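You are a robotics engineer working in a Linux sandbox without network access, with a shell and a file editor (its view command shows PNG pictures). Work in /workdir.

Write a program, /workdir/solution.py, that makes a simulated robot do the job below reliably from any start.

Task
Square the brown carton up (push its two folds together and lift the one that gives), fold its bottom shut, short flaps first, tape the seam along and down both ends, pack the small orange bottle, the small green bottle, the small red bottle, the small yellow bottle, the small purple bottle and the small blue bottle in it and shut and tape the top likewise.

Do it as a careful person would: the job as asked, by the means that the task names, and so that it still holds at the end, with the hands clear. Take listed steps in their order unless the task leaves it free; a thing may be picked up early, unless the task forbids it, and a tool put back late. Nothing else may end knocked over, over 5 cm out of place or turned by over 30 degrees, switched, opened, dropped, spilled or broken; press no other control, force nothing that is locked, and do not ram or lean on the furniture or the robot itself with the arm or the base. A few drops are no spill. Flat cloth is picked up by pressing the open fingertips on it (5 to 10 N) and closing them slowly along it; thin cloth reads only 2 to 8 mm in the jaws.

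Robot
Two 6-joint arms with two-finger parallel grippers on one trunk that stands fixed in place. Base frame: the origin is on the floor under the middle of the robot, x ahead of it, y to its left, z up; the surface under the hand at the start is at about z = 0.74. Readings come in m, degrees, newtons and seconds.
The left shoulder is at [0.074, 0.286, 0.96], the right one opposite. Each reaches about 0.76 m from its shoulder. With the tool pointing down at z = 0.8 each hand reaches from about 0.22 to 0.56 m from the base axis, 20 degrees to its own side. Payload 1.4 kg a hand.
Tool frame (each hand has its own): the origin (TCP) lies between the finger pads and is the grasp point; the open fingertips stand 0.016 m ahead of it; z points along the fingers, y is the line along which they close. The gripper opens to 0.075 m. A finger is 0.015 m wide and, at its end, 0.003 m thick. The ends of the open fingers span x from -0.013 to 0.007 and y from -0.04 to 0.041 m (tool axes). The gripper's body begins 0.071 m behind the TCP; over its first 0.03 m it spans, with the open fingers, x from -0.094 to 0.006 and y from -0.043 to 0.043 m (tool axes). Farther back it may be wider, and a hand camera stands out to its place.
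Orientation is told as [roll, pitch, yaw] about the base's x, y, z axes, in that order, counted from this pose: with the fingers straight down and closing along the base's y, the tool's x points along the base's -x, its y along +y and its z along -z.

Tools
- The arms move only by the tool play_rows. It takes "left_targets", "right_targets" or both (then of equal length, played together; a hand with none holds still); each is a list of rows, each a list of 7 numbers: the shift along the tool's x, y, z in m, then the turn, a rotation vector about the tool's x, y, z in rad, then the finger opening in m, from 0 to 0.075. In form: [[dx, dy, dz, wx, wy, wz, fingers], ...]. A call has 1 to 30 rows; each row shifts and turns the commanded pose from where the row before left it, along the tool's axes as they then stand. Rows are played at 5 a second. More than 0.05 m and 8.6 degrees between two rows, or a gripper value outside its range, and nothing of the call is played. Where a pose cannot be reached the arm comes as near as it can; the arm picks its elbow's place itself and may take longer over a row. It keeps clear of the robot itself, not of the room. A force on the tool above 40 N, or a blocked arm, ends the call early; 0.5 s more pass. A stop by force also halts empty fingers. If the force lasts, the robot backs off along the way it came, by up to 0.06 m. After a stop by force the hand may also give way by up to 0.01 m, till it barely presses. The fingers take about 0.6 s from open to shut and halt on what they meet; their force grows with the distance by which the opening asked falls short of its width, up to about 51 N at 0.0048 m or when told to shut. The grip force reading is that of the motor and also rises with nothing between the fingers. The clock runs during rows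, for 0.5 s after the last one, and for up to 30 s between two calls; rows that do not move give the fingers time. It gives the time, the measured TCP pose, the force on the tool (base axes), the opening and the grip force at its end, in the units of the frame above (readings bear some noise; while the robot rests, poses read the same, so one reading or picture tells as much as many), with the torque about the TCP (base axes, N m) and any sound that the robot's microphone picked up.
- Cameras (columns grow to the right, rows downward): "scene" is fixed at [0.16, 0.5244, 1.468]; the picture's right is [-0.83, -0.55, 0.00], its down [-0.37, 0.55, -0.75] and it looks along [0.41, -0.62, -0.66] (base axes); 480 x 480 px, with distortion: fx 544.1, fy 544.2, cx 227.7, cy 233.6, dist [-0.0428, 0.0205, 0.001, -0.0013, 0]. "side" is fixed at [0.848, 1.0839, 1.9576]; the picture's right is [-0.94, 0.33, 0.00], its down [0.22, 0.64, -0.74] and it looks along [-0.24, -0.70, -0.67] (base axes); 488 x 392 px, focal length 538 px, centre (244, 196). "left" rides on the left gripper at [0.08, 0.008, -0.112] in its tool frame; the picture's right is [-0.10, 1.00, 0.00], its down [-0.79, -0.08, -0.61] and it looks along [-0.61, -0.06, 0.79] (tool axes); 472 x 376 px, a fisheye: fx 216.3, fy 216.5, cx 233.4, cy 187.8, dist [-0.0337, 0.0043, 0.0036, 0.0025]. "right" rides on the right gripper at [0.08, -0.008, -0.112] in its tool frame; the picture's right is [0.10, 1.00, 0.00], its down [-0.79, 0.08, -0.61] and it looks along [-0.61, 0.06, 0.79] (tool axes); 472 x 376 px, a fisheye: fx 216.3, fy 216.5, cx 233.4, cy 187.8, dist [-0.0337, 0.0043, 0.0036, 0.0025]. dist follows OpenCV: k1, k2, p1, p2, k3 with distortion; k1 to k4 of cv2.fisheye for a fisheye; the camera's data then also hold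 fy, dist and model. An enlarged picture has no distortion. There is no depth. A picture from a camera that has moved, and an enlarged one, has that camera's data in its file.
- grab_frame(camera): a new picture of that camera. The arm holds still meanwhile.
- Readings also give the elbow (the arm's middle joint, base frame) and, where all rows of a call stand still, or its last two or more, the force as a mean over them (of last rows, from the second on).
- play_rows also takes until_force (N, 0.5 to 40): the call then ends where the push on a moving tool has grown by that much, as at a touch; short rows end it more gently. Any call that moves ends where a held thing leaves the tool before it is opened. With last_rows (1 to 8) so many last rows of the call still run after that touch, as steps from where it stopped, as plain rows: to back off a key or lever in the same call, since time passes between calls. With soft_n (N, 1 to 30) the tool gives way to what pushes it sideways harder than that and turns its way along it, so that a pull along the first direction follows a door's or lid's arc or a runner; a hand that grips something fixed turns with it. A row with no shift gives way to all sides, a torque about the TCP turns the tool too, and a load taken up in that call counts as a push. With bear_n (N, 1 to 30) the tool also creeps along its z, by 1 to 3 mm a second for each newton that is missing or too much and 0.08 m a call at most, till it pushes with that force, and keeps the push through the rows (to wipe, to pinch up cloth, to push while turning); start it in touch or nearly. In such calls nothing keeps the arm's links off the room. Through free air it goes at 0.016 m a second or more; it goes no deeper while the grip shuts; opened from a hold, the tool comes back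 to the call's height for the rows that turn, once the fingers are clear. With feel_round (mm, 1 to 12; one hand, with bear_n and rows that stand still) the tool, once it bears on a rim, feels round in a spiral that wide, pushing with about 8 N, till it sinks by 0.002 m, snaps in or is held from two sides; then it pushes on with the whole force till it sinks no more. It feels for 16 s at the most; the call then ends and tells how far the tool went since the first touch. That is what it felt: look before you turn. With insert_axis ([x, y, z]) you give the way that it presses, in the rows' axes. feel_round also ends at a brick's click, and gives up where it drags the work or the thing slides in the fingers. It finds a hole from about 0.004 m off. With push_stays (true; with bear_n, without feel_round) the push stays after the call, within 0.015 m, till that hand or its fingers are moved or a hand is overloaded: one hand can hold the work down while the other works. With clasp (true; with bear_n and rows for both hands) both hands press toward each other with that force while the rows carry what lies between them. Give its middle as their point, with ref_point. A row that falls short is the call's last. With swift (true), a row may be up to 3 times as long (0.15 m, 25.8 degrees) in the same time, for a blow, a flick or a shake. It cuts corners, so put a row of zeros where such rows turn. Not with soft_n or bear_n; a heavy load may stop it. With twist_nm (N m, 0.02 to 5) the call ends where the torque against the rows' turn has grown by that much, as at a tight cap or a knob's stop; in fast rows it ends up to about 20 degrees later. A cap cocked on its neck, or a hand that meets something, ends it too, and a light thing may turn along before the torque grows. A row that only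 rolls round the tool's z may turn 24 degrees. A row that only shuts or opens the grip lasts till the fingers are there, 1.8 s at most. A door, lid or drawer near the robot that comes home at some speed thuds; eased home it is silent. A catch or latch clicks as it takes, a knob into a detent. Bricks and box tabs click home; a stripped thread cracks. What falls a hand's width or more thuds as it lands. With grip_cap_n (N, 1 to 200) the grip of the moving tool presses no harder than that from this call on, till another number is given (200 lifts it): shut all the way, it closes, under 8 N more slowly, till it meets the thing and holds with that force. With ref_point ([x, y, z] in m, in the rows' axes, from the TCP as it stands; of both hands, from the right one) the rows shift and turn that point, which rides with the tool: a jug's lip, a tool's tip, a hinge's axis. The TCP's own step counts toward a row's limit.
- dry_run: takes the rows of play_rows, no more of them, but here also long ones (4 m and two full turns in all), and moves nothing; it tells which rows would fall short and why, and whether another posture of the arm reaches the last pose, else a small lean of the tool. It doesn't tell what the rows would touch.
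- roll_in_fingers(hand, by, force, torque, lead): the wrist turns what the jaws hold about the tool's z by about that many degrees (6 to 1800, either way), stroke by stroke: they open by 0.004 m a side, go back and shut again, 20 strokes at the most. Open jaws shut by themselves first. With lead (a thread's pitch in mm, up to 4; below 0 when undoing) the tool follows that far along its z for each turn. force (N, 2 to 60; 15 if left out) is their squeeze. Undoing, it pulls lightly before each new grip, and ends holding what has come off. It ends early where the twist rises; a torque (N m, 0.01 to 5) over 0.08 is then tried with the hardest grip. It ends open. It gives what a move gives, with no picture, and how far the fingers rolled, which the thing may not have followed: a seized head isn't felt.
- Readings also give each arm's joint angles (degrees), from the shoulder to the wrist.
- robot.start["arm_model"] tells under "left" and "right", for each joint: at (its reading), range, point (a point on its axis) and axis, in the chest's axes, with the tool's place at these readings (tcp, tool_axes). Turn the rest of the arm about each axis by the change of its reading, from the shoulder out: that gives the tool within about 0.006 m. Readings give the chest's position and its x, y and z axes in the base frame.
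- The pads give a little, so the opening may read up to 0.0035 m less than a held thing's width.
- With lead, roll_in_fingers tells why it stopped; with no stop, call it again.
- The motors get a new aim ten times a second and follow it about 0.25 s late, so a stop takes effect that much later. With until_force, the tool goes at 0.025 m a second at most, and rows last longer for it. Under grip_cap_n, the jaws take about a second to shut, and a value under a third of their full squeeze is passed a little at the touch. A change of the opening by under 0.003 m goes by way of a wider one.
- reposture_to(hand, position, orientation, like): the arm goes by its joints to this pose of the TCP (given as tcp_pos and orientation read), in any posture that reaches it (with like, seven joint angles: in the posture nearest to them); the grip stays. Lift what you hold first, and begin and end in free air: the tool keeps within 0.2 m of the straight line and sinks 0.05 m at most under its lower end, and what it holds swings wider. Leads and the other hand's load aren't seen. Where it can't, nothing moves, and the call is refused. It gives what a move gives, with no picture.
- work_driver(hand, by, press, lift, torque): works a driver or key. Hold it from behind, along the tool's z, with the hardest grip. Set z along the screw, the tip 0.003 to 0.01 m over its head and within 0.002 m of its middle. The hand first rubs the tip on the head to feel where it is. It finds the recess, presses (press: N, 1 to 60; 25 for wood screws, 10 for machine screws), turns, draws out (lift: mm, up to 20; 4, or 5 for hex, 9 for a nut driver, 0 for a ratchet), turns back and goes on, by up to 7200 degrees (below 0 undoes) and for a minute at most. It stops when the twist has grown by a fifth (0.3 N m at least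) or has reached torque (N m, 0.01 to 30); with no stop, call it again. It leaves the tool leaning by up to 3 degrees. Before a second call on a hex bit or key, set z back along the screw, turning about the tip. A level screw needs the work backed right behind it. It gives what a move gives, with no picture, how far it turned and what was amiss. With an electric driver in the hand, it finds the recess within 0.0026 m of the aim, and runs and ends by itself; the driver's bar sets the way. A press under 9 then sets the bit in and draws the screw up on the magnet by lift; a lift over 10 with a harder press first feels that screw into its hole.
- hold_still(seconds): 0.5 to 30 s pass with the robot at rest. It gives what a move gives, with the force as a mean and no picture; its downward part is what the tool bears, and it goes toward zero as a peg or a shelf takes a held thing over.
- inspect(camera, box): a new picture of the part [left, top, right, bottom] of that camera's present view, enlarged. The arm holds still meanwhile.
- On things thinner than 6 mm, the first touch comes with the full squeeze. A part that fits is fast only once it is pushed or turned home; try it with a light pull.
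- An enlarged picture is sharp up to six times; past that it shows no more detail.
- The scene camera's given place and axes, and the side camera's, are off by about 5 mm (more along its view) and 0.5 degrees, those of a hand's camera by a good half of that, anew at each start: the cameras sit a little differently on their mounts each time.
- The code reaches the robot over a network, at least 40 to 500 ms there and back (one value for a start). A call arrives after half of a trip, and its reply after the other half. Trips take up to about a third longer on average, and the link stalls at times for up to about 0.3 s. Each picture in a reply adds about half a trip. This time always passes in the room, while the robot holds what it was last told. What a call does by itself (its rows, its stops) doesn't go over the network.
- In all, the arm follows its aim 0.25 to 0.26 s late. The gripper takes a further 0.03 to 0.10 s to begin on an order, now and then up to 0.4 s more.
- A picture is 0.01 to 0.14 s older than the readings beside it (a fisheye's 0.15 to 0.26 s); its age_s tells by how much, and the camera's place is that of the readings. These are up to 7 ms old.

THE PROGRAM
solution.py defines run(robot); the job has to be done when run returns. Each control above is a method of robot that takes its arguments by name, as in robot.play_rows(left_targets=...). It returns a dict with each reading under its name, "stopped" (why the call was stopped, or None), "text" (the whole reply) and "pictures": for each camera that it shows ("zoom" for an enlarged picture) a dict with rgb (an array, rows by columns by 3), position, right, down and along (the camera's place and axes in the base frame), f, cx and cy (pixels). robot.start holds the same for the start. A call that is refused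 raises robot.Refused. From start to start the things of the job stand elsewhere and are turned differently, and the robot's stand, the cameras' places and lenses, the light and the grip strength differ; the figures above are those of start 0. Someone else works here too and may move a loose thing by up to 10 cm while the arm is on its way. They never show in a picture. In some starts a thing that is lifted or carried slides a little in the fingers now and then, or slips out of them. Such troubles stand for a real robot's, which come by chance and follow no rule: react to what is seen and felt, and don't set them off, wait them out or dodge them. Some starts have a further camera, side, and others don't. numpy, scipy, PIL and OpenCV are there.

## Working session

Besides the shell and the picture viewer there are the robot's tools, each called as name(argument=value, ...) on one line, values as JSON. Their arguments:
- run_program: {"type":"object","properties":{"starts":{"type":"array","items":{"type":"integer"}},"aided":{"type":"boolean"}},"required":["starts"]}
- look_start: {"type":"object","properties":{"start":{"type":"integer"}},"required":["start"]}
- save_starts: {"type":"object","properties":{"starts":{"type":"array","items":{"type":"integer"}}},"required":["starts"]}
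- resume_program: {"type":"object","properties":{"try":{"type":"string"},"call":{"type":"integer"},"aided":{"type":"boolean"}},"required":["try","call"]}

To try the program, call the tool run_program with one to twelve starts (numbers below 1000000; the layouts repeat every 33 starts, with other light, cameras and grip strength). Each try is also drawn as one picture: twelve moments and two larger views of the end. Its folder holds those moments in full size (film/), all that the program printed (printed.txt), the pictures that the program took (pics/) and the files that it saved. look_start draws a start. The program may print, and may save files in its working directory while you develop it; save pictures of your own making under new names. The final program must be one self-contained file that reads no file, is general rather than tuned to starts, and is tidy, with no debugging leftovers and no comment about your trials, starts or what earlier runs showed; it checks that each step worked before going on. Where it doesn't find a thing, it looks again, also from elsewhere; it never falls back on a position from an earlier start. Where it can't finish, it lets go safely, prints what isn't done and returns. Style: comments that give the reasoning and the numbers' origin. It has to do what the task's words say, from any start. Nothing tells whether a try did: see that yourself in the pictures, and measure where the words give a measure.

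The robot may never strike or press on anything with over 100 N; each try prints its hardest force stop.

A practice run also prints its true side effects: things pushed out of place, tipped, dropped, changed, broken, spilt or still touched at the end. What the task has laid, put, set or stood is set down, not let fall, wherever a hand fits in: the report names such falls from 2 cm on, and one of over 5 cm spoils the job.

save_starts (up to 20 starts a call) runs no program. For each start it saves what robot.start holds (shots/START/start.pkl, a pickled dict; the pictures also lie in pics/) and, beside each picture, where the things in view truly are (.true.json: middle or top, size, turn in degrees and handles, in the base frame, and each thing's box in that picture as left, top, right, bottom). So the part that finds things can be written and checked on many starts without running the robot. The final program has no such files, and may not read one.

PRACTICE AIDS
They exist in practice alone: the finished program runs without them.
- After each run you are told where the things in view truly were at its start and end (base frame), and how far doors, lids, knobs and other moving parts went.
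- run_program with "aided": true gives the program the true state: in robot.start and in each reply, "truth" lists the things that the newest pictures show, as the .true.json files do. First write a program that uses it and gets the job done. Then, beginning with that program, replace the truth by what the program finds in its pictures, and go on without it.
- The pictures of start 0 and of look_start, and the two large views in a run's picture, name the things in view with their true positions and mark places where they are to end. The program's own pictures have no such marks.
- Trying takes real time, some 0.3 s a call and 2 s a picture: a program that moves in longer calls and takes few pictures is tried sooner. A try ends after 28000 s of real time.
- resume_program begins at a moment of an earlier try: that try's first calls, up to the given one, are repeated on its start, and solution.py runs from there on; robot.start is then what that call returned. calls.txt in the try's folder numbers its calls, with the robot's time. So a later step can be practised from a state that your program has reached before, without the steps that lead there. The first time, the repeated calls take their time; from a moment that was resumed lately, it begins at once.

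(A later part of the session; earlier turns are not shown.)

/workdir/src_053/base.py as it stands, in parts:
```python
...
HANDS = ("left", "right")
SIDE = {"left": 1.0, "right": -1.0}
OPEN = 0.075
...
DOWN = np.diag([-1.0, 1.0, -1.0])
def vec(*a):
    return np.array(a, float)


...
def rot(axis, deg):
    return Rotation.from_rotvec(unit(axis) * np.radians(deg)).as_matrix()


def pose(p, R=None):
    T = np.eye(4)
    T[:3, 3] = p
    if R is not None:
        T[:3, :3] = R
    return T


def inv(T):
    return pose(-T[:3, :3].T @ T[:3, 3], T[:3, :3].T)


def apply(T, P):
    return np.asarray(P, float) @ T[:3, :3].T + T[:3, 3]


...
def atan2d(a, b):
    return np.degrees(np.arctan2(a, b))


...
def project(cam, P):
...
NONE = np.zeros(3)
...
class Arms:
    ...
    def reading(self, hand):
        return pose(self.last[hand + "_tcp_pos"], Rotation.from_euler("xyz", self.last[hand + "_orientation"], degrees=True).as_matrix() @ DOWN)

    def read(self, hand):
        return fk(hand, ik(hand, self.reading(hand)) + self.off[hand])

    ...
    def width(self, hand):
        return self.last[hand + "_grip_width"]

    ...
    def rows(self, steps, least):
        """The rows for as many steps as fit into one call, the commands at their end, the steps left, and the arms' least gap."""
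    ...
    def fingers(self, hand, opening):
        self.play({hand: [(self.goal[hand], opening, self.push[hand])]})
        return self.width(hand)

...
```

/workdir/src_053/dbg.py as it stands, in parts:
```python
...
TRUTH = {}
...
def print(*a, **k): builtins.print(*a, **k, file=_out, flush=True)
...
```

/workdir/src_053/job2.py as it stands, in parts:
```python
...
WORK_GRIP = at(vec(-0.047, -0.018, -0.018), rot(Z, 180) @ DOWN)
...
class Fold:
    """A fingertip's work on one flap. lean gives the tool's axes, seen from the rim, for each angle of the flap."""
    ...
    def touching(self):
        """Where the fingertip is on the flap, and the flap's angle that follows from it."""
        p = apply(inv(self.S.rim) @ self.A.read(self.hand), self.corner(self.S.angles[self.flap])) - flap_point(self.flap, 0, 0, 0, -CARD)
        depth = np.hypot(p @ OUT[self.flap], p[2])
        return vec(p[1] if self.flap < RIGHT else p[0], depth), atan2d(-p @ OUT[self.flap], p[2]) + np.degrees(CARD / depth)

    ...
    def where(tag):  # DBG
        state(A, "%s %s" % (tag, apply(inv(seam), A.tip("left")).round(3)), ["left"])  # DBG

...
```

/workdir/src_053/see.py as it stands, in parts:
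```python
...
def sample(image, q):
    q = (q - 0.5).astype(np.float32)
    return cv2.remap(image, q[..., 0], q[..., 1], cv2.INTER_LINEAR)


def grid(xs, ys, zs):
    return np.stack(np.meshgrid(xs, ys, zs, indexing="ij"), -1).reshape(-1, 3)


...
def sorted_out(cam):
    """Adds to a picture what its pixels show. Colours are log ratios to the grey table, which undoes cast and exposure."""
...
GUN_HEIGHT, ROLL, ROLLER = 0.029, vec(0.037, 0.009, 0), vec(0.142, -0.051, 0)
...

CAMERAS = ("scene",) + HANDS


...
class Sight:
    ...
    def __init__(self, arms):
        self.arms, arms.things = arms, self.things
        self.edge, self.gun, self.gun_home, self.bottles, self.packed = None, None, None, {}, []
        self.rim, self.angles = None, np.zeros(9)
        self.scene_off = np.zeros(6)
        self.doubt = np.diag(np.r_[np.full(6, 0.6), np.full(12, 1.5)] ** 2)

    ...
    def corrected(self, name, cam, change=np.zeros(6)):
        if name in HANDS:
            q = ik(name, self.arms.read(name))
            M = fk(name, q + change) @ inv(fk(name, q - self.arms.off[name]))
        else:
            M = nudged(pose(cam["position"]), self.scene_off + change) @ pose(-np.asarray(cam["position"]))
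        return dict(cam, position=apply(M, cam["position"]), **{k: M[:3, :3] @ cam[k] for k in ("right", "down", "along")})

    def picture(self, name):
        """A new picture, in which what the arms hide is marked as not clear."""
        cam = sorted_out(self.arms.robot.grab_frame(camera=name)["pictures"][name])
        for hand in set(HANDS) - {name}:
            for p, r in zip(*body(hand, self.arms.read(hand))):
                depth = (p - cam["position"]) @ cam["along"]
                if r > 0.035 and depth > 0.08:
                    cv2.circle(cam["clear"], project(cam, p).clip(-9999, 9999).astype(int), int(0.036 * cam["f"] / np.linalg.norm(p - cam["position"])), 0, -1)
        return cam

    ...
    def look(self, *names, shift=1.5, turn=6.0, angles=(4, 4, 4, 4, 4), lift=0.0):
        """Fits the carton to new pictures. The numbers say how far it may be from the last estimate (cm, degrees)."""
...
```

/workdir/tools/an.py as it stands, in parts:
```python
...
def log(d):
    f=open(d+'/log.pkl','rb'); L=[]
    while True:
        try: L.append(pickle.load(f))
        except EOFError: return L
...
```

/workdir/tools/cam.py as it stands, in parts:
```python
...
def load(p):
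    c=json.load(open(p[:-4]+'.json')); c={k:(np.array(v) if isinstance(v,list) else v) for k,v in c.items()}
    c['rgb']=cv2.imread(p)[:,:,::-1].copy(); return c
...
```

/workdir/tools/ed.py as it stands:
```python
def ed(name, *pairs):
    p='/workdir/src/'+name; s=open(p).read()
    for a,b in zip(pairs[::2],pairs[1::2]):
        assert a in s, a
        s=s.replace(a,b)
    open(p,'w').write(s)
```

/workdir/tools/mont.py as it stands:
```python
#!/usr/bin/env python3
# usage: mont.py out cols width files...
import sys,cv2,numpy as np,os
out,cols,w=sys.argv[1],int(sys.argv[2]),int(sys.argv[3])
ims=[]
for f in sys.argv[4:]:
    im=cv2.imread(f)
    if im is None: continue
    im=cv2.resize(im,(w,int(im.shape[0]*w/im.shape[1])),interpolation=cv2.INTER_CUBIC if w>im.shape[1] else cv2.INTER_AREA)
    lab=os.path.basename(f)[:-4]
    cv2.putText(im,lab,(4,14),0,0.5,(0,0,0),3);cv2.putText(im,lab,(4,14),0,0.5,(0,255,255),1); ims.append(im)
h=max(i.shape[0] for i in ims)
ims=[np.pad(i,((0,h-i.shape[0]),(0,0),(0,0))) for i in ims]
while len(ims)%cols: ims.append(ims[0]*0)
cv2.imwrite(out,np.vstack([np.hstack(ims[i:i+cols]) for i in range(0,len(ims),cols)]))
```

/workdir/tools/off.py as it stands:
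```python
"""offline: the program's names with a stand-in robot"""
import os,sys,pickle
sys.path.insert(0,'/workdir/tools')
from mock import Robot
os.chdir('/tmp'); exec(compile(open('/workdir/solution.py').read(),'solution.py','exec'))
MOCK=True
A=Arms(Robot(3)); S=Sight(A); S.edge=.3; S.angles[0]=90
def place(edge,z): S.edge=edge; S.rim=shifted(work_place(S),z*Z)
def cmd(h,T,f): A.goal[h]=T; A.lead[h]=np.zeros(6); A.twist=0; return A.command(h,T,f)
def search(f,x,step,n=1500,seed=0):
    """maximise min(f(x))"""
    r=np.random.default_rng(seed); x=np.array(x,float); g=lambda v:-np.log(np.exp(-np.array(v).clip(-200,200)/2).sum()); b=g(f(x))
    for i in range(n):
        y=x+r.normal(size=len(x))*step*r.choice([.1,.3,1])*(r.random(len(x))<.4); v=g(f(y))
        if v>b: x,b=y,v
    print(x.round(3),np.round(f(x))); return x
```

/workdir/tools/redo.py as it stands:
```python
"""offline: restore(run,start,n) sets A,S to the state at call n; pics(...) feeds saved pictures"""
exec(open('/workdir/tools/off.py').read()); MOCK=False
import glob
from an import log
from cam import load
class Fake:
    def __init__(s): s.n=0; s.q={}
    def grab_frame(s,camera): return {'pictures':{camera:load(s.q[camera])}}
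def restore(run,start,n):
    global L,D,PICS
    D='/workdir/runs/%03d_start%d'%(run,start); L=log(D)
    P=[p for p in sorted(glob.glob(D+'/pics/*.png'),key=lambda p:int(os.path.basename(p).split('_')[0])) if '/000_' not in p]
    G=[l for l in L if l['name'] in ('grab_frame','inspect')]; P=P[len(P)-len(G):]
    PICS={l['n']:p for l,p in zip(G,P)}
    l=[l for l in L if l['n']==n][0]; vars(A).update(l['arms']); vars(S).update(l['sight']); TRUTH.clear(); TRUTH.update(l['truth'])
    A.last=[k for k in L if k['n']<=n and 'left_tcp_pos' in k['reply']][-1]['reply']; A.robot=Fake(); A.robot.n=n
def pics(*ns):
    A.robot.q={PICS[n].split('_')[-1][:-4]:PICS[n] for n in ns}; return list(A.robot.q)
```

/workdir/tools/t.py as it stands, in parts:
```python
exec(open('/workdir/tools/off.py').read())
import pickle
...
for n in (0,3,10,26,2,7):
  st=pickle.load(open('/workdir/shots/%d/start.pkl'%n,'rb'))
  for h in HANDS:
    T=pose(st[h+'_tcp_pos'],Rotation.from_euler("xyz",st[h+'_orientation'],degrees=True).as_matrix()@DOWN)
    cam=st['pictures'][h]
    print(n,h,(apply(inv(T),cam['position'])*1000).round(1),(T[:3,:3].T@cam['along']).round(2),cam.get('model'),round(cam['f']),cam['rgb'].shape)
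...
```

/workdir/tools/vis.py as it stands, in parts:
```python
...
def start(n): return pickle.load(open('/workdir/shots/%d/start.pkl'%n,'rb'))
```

View /workdir/v/a.png

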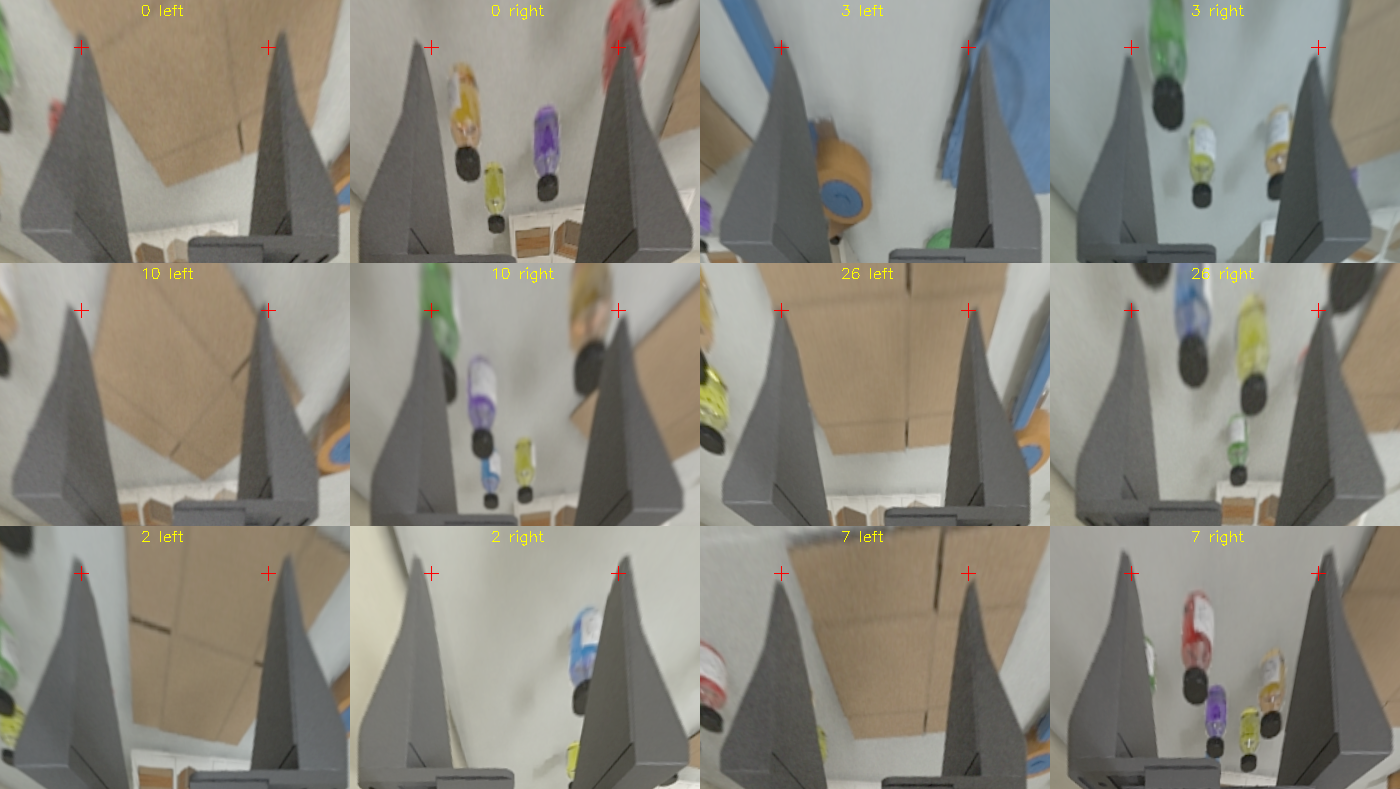

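```bash
cd /workdir/tools; cat > cal.py <<'E'
exec(open('/workdir/tools/off.py').read())
import pickle,time
data=[]
for n in range(33):
  st=pickle.load(open('/workdir/shots/%d/start.pkl'%n,'rb'))
  for h in HANDS:
    T=pose(st[h+'_tcp_pos'],Rotation.from_euler("xyz",st[h+'_orientation'],degrees=True).as_matrix()@DOWN)
    data.append((n,h,T,sorted_out(st['pictures'][h])))
# outline of one open finger, mm: back edge of the inner face, tip, outer side
K=np.array([(-40,37.5,-35),(-20,37.5,-9),(-6,37.5,15),(3,37.5,17),(3,40,16.5),(3,43.5,-6),(3,52,-28),(3,62.5,-52)],float)
def pts(K):
    P=np.array([a+s*(b-a) for a,b in zip(K,K[1:]) for s in (.2,.5,.8)])/1000; D=np.repeat(np.diff(K,axis=0),3,axis=0)/1e5
    return np.vstack([P,P*(1,-1,1)]),np.vstack([D,-D*(1,-1,1)])
def fit(K,T,cam):
    P,D=pts(K); n=(project(cam,apply(T,P+D))-project(cam,apply(T,P)))[:,::-1]*(1,-1); n/=np.linalg.norm(n,axis=1,keepdims=True)
    best=np.zeros(3); R=np.array([cam[k] for k in('right','down','along')])
    for step,w in((0.002,2.5),(0.0007,1.5),(0.00025,1)):
        c=best+grid(*np.outer((1,1,2),np.arange(-5,6)))@R*step
        q=project(cam,apply(T,P)-c[:,None])
        s=np.tanh((sample(cam['light'],q+w*n)-sample(cam['light'],q-w*n))/0.5).mean(1); best=c[s.argmax()]
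    return best,s.max(),n
for it in range(5):
    F=[fit(K,T,cam) for _,_,T,cam in data]
    E=np.array([T[:3,:3].T@f[0] for (_,_,T,_),f in zip(data,F)])*1000; sc=np.array([f[1] for f in F])
    print('mean',E.mean(0).round(1),'sd cam axes',np.array([[f[0]@cam[k] for k in('right','down','along')] for (*_,cam),f in zip(data,F)]).std(0).round(4),'score',np.sort(sc)[[0,1,2,33,-1]].round(2))
    def tot(K):
        P,_=pts(K); t=0
        for (_,_,T,cam),(b,_,n) in zip(data,F):
            q=project(cam,apply(T,P)-b)[None]; t+=np.tanh((sample(cam['light'],q+n)-sample(cam['light'],q-n))/0.5).mean()
        return t
    b=tot(K)
    for st in (1,.5,.25):
      for i in range(len(K)):
        for j in ((0,) if i<2 else (0,2) if i==2 else (2,) if i==3 else (1,2) if i==4 else (1,)):
            for d in (st,-st):
                for _ in range(6):
                    L=K.copy(); L[i,j]+=d*(2 if j==0 else 1); v=tot(L)
                    if v>b: K,b=L,v
                    else: break
    K[:,[0,2]]-=E.mean(0)[[0,2]]
print(K.round(1).tolist())
for (n,h,T,cam),f,e in zip(data,F,E):
    if n in(0,3,10,26,2,7): print(n,h,e.round(1),round(f[1],2))
ims=[]
for i in np.argsort(sc)[[0,1,2,3,20,40]]:
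    n,h,T,cam=data[i]; im=cv2.resize(cam['rgb'][140:260,130:340,::-1],None,fx=2.2,fy=2.2,interpolation=cv2.INTER_CUBIC)
    for q in project(cam,apply(T,pts(K)[0])-F[i][0]): cv2.circle(im,((q-(130,140))*2.2).astype(int),1,(0,0,255),-1)
    ims.append(im)
cv2.imwrite('/workdir/v/a.png',np.vstack([np.hstack(ims[:3]),np.hstack(ims[3:])]))
E
python3 cal.py
```

```text
mean [-2.  -0.3 -0.5] sd cam axes [0.0019 0.0018 0.0037] score [0.42 0.44 0.48 0.61 0.79]
mean [-0.  -0.3  0. ] sd cam axes [0.0019 0.0017 0.0036] score [0.46 0.5  0.53 0.69 0.85]
mean [-0.  -0.3  0.1] sd cam axes [0.0019 0.0018 0.0036] score [0.47 0.5  0.53 0.69 0.86]
mean [-0.  -0.3  0. ] sd cam axes [0.0019 0.0017 0.0037] score [0.47 0.5  0.53 0.69 0.86]
mean [ 0.  -0.3 -0. ] sd cam axes [0.0019 0.0017 0.0037] score [0.47 0.5  0.53 0.69 0.86]
[[-39.5, 37.5, -34.6], [-23.0, 37.5, -8.6], [-8.0, 37.5, 13.1], [5.0, 37.5, 15.4], [5.0, 40.2, 16.6], [5.0, 44.0, -5.6], [5.0, 52.2, -27.6], [5.0, 62.5, -51.6]]
0 left [-0.6 -2.8 -2.5] 0.69
0 right [-4.   1.7  7.2] 0.65
2 left [-4.1 -3.4  2.9] 0.67
2 right [-3.6  2.1  2.1] 0.76
3 left [-1.5 -3.2  3. ] 0.47
3 right [ 5.2  1.3 -2.9] 0.72
7 left [ 2.3 -0.   1.5] 0.79
7 right [-2.2 -0.2 -2.6] 0.78
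10 left [ 1.9  3.2 -3.3] 0.64
10 right [0.  0.5 4.4] 0.59
26 left [ 1.8 -0.9 -1.5] 0.72
26 right [ 1.4 -1.1 -2.6] 0.71
```

View /workdir/v/a.png

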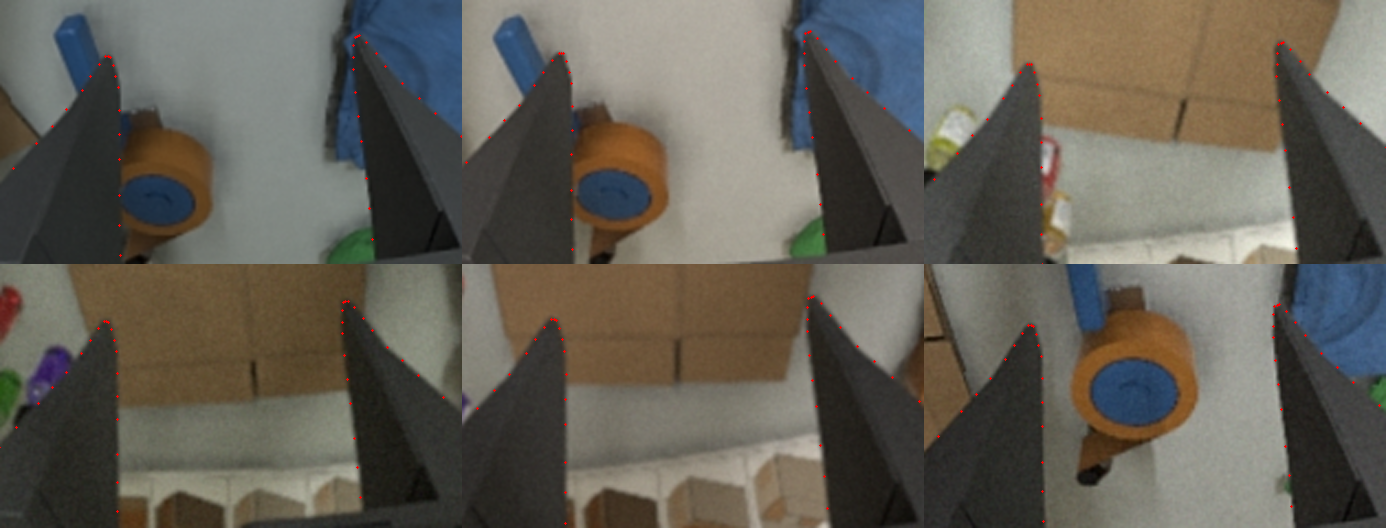

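```bash
cd /workdir/tools; python3 - <<'E'
from ed import ed
ed('see.py','''CAMERAS = ("scene",) + HANDS
''','''# The outline of an open finger as its camera sees it, in the tool's axes: up the back edge, round the tip, down the outer side.
FINGER = np.array([(-39.5, 37.5, -34.6), (-23, 37.5, -8.6), (-8, 37.5, 13.1), (5, 37.5, 15.4), (5, 40.2, 16.6), (5, 44, -5.6),
                   (5, 52.2, -27.6), (5, 62.5, -51.6)]) / 1000


def mount_error(cam, T):
    """How far a hand's camera is from its given place, in the axes of the tool T, by where it sees its own open fingers."""
    P, ahead = (np.array([a + (s + more) * (b - a) for line in (FINGER, FINGER[::-1] * (1, -1, 1)) for a, b in zip(line, line[1:])
                          for s in (0.2, 0.5, 0.8)]) for more in (0, 0.01))
    normal = (project(cam, apply(T, ahead)) - project(cam, apply(T, P)))[:, ::-1] * (1, -1)
    normal /= np.linalg.norm(normal, axis=1, keepdims=True)
    best = NONE
    for step, pixels in ((0.002, 2.5), (0.0007, 1.5), (0.00025, 1)):
        tried = best + step * grid(*np.outer((1, 1, 2), np.arange(-5, 6))) @ np.array([cam[k] for k in ("right", "down", "along")])
        q = project(cam, apply(T, P) - tried[:, None])
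        best = tried[np.tanh(2 * (sample(cam["light"], q + pixels * normal) - sample(cam["light"], q - pixels * normal))).mean(1).argmax()]
    return best @ T[:3, :3]


CAMERAS = ("scene",) + HANDS
''','''        self.scene_off = np.zeros(6)
''','''        self.scene_off, self.mounts = np.zeros(6), {hand: [NONE] for hand in HANDS}
''','''        for hand in set(HANDS) - {name}:
''','''        if name in HANDS:
            T, errors = self.arms.reading(name), self.mounts[name]
            if len(errors) < 7 and self.arms.width(name) > OPEN - 0.0006:
                errors += [mount_error(cam, T)] * 2
            cam["position"] = cam["position"] + T[:3, :3] @ np.median(errors, axis=0)
        for hand in set(HANDS) - {name}:
''')
E
cd ..; tools/dev; cd tools; cat > t.py <<'E'
exec(open('/workdir/tools/redo.py').read())
import re,time
report=lambda *a:0
for run,start in ((53,10),(53,0)):
    st=pickle.load(open('/workdir/shots/%d/start.pkl'%start,'rb')); M={}
    for h in HANDS:
        T=pose(st[h+'_tcp_pos'],Rotation.from_euler("xyz",st[h+'_orientation'],degrees=True).as_matrix()@DOWN); M[h]=mount_error(sorted_out(st['pictures'][h]),T)
    txt=open('/workdir/runs/%03d_start%d/out.txt'%(run,start)).read()
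    flap=0; out=[]
    for l in txt.split('\n'):
        if l.startswith('ready'): flap=int(l.split()[1]); out.append('\n flap%d'%flap)
        if l.startswith('fold') and int(l.split()[1])>60:
            n=int(re.search(r'#(\d+)',l).group(1)); r=[]
            for k in (0,1):
                restore(run,start,n); names=pics(n); h=names[0]; S.mounts={h:[k*M[h]]*7 for h in HANDS}
                for _ in range(2): S.look(h,shift=0.7,turn=3,angles=np.where(np.arange(5)==flap,8,2))
                R=(inv(S.rim)@A.read(h))[:3,:3]
                f=Fold(S,h,flap,0,0.04,lambda a:R,0 if A.width(h)<0.01 else 0.0375*SIDE[h]); r.append(f.touching()[1])
            which='top' if S.packed else 'bottom'
            a=sorted(v['now'] for m,v in TRUTH.items() if which+' flap' in m and (('left' in m or 'right' in m)==(flap<3)))
            out.append('[%.0f: %.0f %.0f f%.0f]'%(a[flap%2],*r,S.angles[flap]))
    print(start,*out)
E
time python3 t.py
```

```text
10 
 flap1 [92: 100 95 f95] 
 flap2 [64: 59 64 f62] [89: 88 92 f87] 
 flap2 [82: 80 84 f79] [95: 97 99 f96] 
 flap3 [58: 58 52 f61] [88: 91 85 f91] 
 flap4 [90: 73 83 f83] [90: 72 81 f86] [90: 70 80 f86] [90: 70 79 f85] [90: 70 79 f85] [90: 71 80 f85]
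0 
 flap1 [80: 92 83 f93] 
 flap2 [70: 60 61 f57] [88: 87 91 f80] [90: 92 98 f90] 
 flap2 [84: 83 86 f84] [94: 93 97 f93] 
 flap3 [65: 71 62 f68] [90: 99 91 f93] 
 flap4 [90: 85 86 f89] [90: 86 87 f90] 
 flap3 [90: 91 83 f86] 
 flap1 [70: 82 73 f85] [80: 92 84 f93] 
 flap2 [58: 53 52 f57] [82: 78 81 f78] [90: 89 94 f89] 
 flap2 [79: 78 80 f79] [93: 92 96 f92] 
 flap3 [76: 82 75 f79] [90: 97 91 f93] 
 flap4 [87: 80 82 f86] [90: 86 86 f90] [90: 85 85 f90] 
 flap3 [90: 93 86 f89]
real	0m31.798s
user	0m31.291s
sys	0m0.597s
```

```bash
cd /workdir; for st in 8tape 13tape; do tools/o 53 0 $st 400 | sed -n '1,/^== [0-9]*[tr][ue]/p' | grep -v look | sed -E 's/ w[0-9.]+//g; s/C \[//; s/ t90.* W/ W/; s/ [lrfb][BT]90//g; s/\| r e\([^)]*\)/|/; s/; [-0-9 ]*\)/)/; s/\| G.*//' | tr '\n' '~' | sed 's/~ > heard://g' | tr '~' '\n' | cut -c1-130; done; cd tools; cat > t.py <<'E'
exec(open('/workdir/tools/redo.py').read())
restore(53,0,700)
import re
t=open(D+'/out.txt').read(); f=[]
for m in ('9turn','14ret'):
    n=int(re.search(m+r'\w+ @(\d+)',t).group(1)); f+=[p for k,p in PICS.items() if k<n][-3:]
os.system('cd /workdir; python3 tools/mont.py v/a.png 3 472 '+' '.join(f))
E
python3 t.py
```

```text
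== 8tape @280 t=422
 gun [ .008 .006 -. ] 0
lifted #288 | l e(-0 1 1) F(.6 .5 -5.9) | .37 .056 .858] y-154 W90 
 twist 297 19
wall [-.089 .001 -.055] #297 | l e(5 3 5) F(-3.6 -3.0 -3.3) | .37 .057 .858] y-154 W90  rip
up [-.088 -.003 -.025] #300 | l e(8 1 10) F(-3.6 -3.2 -6.4) | .371 .057 .858] y-154 W90 fB89  rip
up [-.087 -.001 -.007] #302 | l e(8 3 3) F(-3.4 -2.2 -6.5) | .371 .058 .859] y-154 W90 fB89  rip
edge [-.07 .001 .026] #304 | l e(22 12 8) F(.0 .4 -4.8) | .371 .058 .859] y-154 W90 
top [-.058 .002 .013] #308 | l e(6 6 -3) F(-1.2 .6 5.6) | .371 .058 .858] y-154 W90  rip
top [-.042 .005 .013] #309 | l e(7 9 -3) F(-2.2 .6 3.5) | .371 .058 .858] y-154 W90  rip
top [. . .013] #314 | l e(9 5 -3) F(-1.9 .3 2.1) | .371 .059 .858] y-154 W90  rip rip
top [.035 .001 .012] #315 | l e(4 3 -4) F(-1.7 .3 2.0) | .371 .059 .858] y-154 W90  rip rip
top [ .068 -.006 .011] #316 | l e(4 -4 -5) F(-1.5 .1 3.5) | .371 .059 .858] y-154 W90  rip rip
over [ .107 .003 -.01 ] #320 | l e(4 5 -18) F(-3.1 .4 -5.0) | .37 .059 .858] y-154 W90  rip
far [ .093 . -.017] #322 | l e(-2 -1 1) F(2.9 2.9 -3.4) | .37 .059 .858] y-154 W90  rip
down [ .093 .002 -.049] #323 | l e(-3 1 -4) F(4.5 2.8 -2.6) | .37 .059 .858] y-154 W90  rip
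down [ .093 .002 -.071] #324 | l e(-3 0 -1) F(5.1 2.6 -2.8) | .37 .059 .858] y-154 W90 
down [ .093 .002 -.087] #325 | l e(-3 0 3) F(5.0 2.2 -2.2) | .37 .059 .858] y-154 W90 
off [ .112 -.002 -.093] #326 | l e(-2 -3 -3) F(2.3 .9 -4.0) | .37 .059 .858] y-154 W90 
off [ .137 -.003 -.097] #327 | l e(3 -2 -2) F(3.4 -.4 -4.9) | .37 .059 .858] y-154 W90 
off [ .163 -.005 -.092] #328 | l e(9 -1 3) F(2.4 .6 -3.8) | .37 .059 .858] y-154 W90 
off [ .193 -.01 -.07 ] #329 | l e(20 -1 25) F(2.6 1.5 -.9) | .37 .059 .858] y-154 W90  snap
off [ .193 -.01 -.07 ] #329 | l e(20 -1 25) F(2.6 1.5 -.9) | .37 .059 .858] y-154 W90  snap
put #337 | l e(-9 3 -4) F(.4 -.6 1.8) | .358 .054 .858] y-153 W90
== 9turn_over @348 t=564
== 13tape @654 t=1005
 gun [.009 .005 . ] 0
lifted #662 | l e(1 1 2) F(.0 .3 -5.7) | .384 .076 .804] y25 W90 
 twist 668 20
wall [-.09 -. -.06] #668 | l e(5 2 0) F(-5.2 -2.3 -3.6) | .384 .076 .804] y25 W90  rip snap rip
up [-.089 -.004 -.023] #671 | l e(7 -1 12) F(-5.3 -1.6 -7.3) | .384 .076 .804] y25 W90  snap rip
up [-.089 -.003 -.007] #673 | l e(7 0 3) F(-3.9 -1.9 -6.0) | .384 .076 .804] y25 W90  rip
 twist 674 17
edge [-.068 . .029] #675 | l e(25 12 11) F(-.4 -.4 -5.3) | .384 .076 .804] y25 W90 
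top [-.057 .006 .014] #678 | l e(5 9 -2) F(-1.3 .1 3.4) | .384 .076 .804] y25 W90  rip
top [-.042 .008 .014] #679 | l e(5 12 -2) F(-2.3 .3 3.8) | .384 .076 .804] y25 W90  rip
top [-.002 .002 .014] #684 | l e(6 5 -2) F(-1.1 .4 2.8) | .384 .076 .804] y25 W90  rip rip
top [ .034 -.001 .014] #685 | l e(4 1 -2) F(-1.1 -1.6 2.4) | .384 .076 .804] y25 W90  rip rip
top [ .069 -.004 .014] #686 | l e(4 -2 -2) F(-2.4 -.2 3.0) | .384 .076 .804] y25 W90  rip rip
over [ .111 .002 -.007] #689 | l e(7 6 -15) F(-2.8 .4 -3.9) | .384 .076 .804] y25 W90  rip
far [ .094 .001 -.014] #691 | l e(-2 0 4) F(2.4 1.5 -3.2) | .384 .076 .804] y25 W90  rip
down [ .094 .003 -.047] #692 | l e(-3 3 -2) F(2.2 2.1 -3.1) | .384 .076 .804] y25 W90  rip
down [ .094 .003 -.071] #693 | l e(-3 2 -1) F(4.9 2.6 -3.2) | .384 .076 .804] y25 W90  snap rip
down [ .094 .002 -.089] #694 | l e(-2 1 1) F(2.4 3.1 -2.9) | .384 .076 .804] y25 W90  rip
off [ .113 -.002 -.093] #695 | l e(-2 -3 -3) F(2.5 .6 -4.7) | .384 .076 .804] y25 W90 
off [ .113 -.002 -.093] #695 | l e(-2 -3 -3) F(2.5 .6 -4.7) | .384 .076 .804] y25 W90 
off [ .113 -.002 -.093] #695 | l e(-2 -3 -3) F(2.5 .6 -4.7) | .384 .076 .804] y25 W90 
off [ .113 -.002 -.093] #695 | l e(-2 -3 -3) F(2.5 .6 -4.7) | .384 .076 .804] y25 W90 
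off [ .113 -.002 -.093] #695 | l e(-2 -3 -3) F(2.5 .6 -4.7) | .384 .076 .804] y25 W90 
put #703 | l e(-0 1 -3) F(-.4 -.9 2.1) | .384 .076 .804] y25 W90
== 14return_gun @715 t=1149
```

View /workdir/v/a.png

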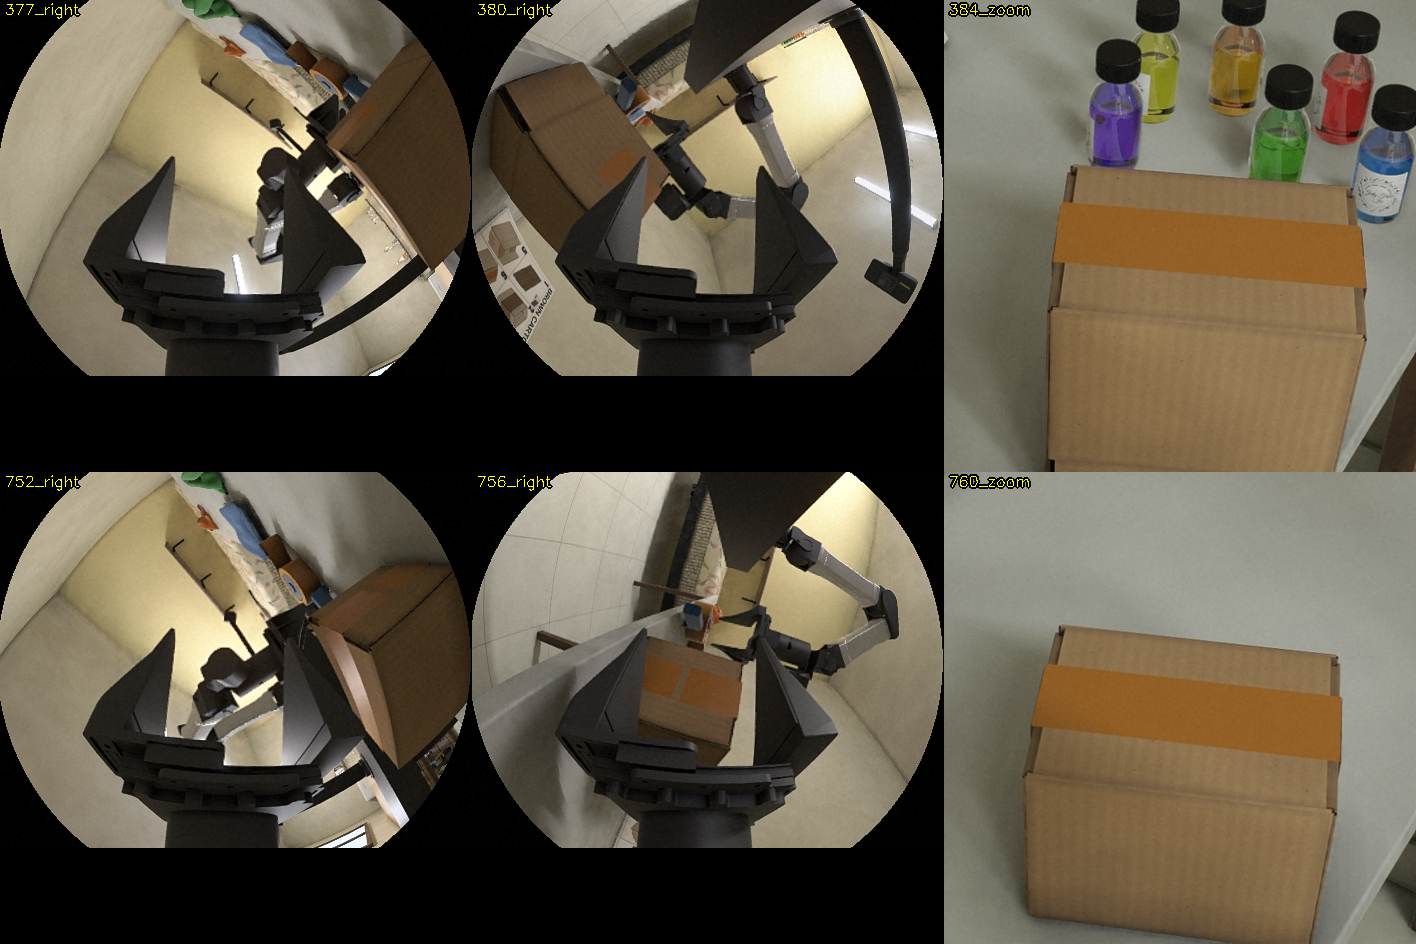

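```bash
cd /workdir/tools; cat > t.py <<'E'
exec(open('/workdir/tools/redo.py').read())
for d in sorted(glob.glob('/workdir/runs/04[0-2]*'))+['/workdir/runs/050_start2','/workdir/runs/053_start0']:
    L=[l for l in log(d) if l['name']=='play_rows']; T={}; rows=[]
    for l in L:
        T.update({t['name']:t for t in l['reply'].get('truth',[])})
        c=T.get('brown carton'); h=' '.join(x[7:] for x in l['reply']['text'].split('\n') if 'heard' in x)
        if not c: continue
        A.last=l['reply']; G=A.reading('left')@inv(WORK_GRIP)
        yaw=(c['yaw']+90)%180-90; R=rot(Z,yaw); M=pose(c['centre']+R@vec(0,-0.0568,0.0625),R); G=inv(M)@G
        rows.append((l['n'],(apply(G,ROLLER)*1000).round(),round(atan2d(-G[0,0],-G[2,0])),h,len(l['args'].get('left_targets',[]))))
    print(d[-14:])
    for i,r in enumerate(rows):
        if any('snap' in q[3] for q in rows[i:i+3]) and r[4]: print('  ',*r)
E
python3 t.py
```

```text
ns/040_start26
ns/041_start26
   237 [144. -11. -77.] 14  7
   240 [ 166.  -13. -100.] 14 snap 7
ns/042_start26
uns/050_start2
   307 [133.   3. -91.] 30  9
   308 [155.   2. -89.] 15  9
   309 [188.  -3. -69.] -3 snap 9
uns/053_start0
   327 [133.   2. -99.] 32  9
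   328 [159.  -2. -95.] 16  9
   329 [189.  -9. -76.] -1 snap 9
   666 [-124.    3.  -69.] -14  22
   667 [-105.    4.  -71.] -14  4
   668 [-90.   5. -70.] -15 rip, snap, rip 5
   671 [-89.   0. -34.] -15 snap, rip 8
   691 [ 90.   7. -17.] 52 rip 3
   692 [ 90.  10. -49.] 56 rip 8
   693 [ 90.  10. -73.] 56 snap, rip 5
   699 [215. 295.  18.] -17 snap 29
```

```bash
cd /workdir/tools; cat > wt.py <<'E'
from an import log
import sys,collections
L=log('/workdir/runs/'+sys.argv[1]); c=collections.defaultdict(lambda:[0,0,0])
t=0
for a,b in zip(L,L[1:]):
    if b['n']<int(sys.argv[2]): t=b['reply'].get('time_s',t); continue
    k=c[b['name']]; k[0]+=1; k[1]+=b['wall']-a['wall']; k[2]+=0.2*max([len(v) for v in b['args'].values() if isinstance(v,list)]+[0])*(b['name']=='play_rows')
print({k:[round(x) for x in v] for k,v in c.items()},L[-1]['reply'].get('time_s')-t)
E
python3 wt.py 053_start0 0; python3 wt.py 053_start0 350;  python3 wt.py 053_start3 0; nproc
```

```text
{'play_rows': [485, 1080, 724], 'grab_frame': [151, 158, 0], 'hold_still': [17, 47, 0], 'dry_run': [52, 22, 0], 'inspect': [29, 30, 0]} 1185.6
{'play_rows': [263, 564, 383], 'grab_frame': [80, 82, 0], 'inspect': [18, 17, 0], 'hold_still': [6, 5, 0], 'dry_run': [19, 6, 0]} 614.9999999999999
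2Traceback (most recent call last):
  File "/workdir/tools/wt.py", line 8, in <module>
    print({k:[round(x) for x in v] for k,v in c.items()},L[-1]['reply'].get('time_s')-t)
                                                         ~~~~~~~~~~~~~~~~~~~~~~~~~~~~^~
TypeError: unsupported operand type(s) for -: 'NoneType' and 'int'
```

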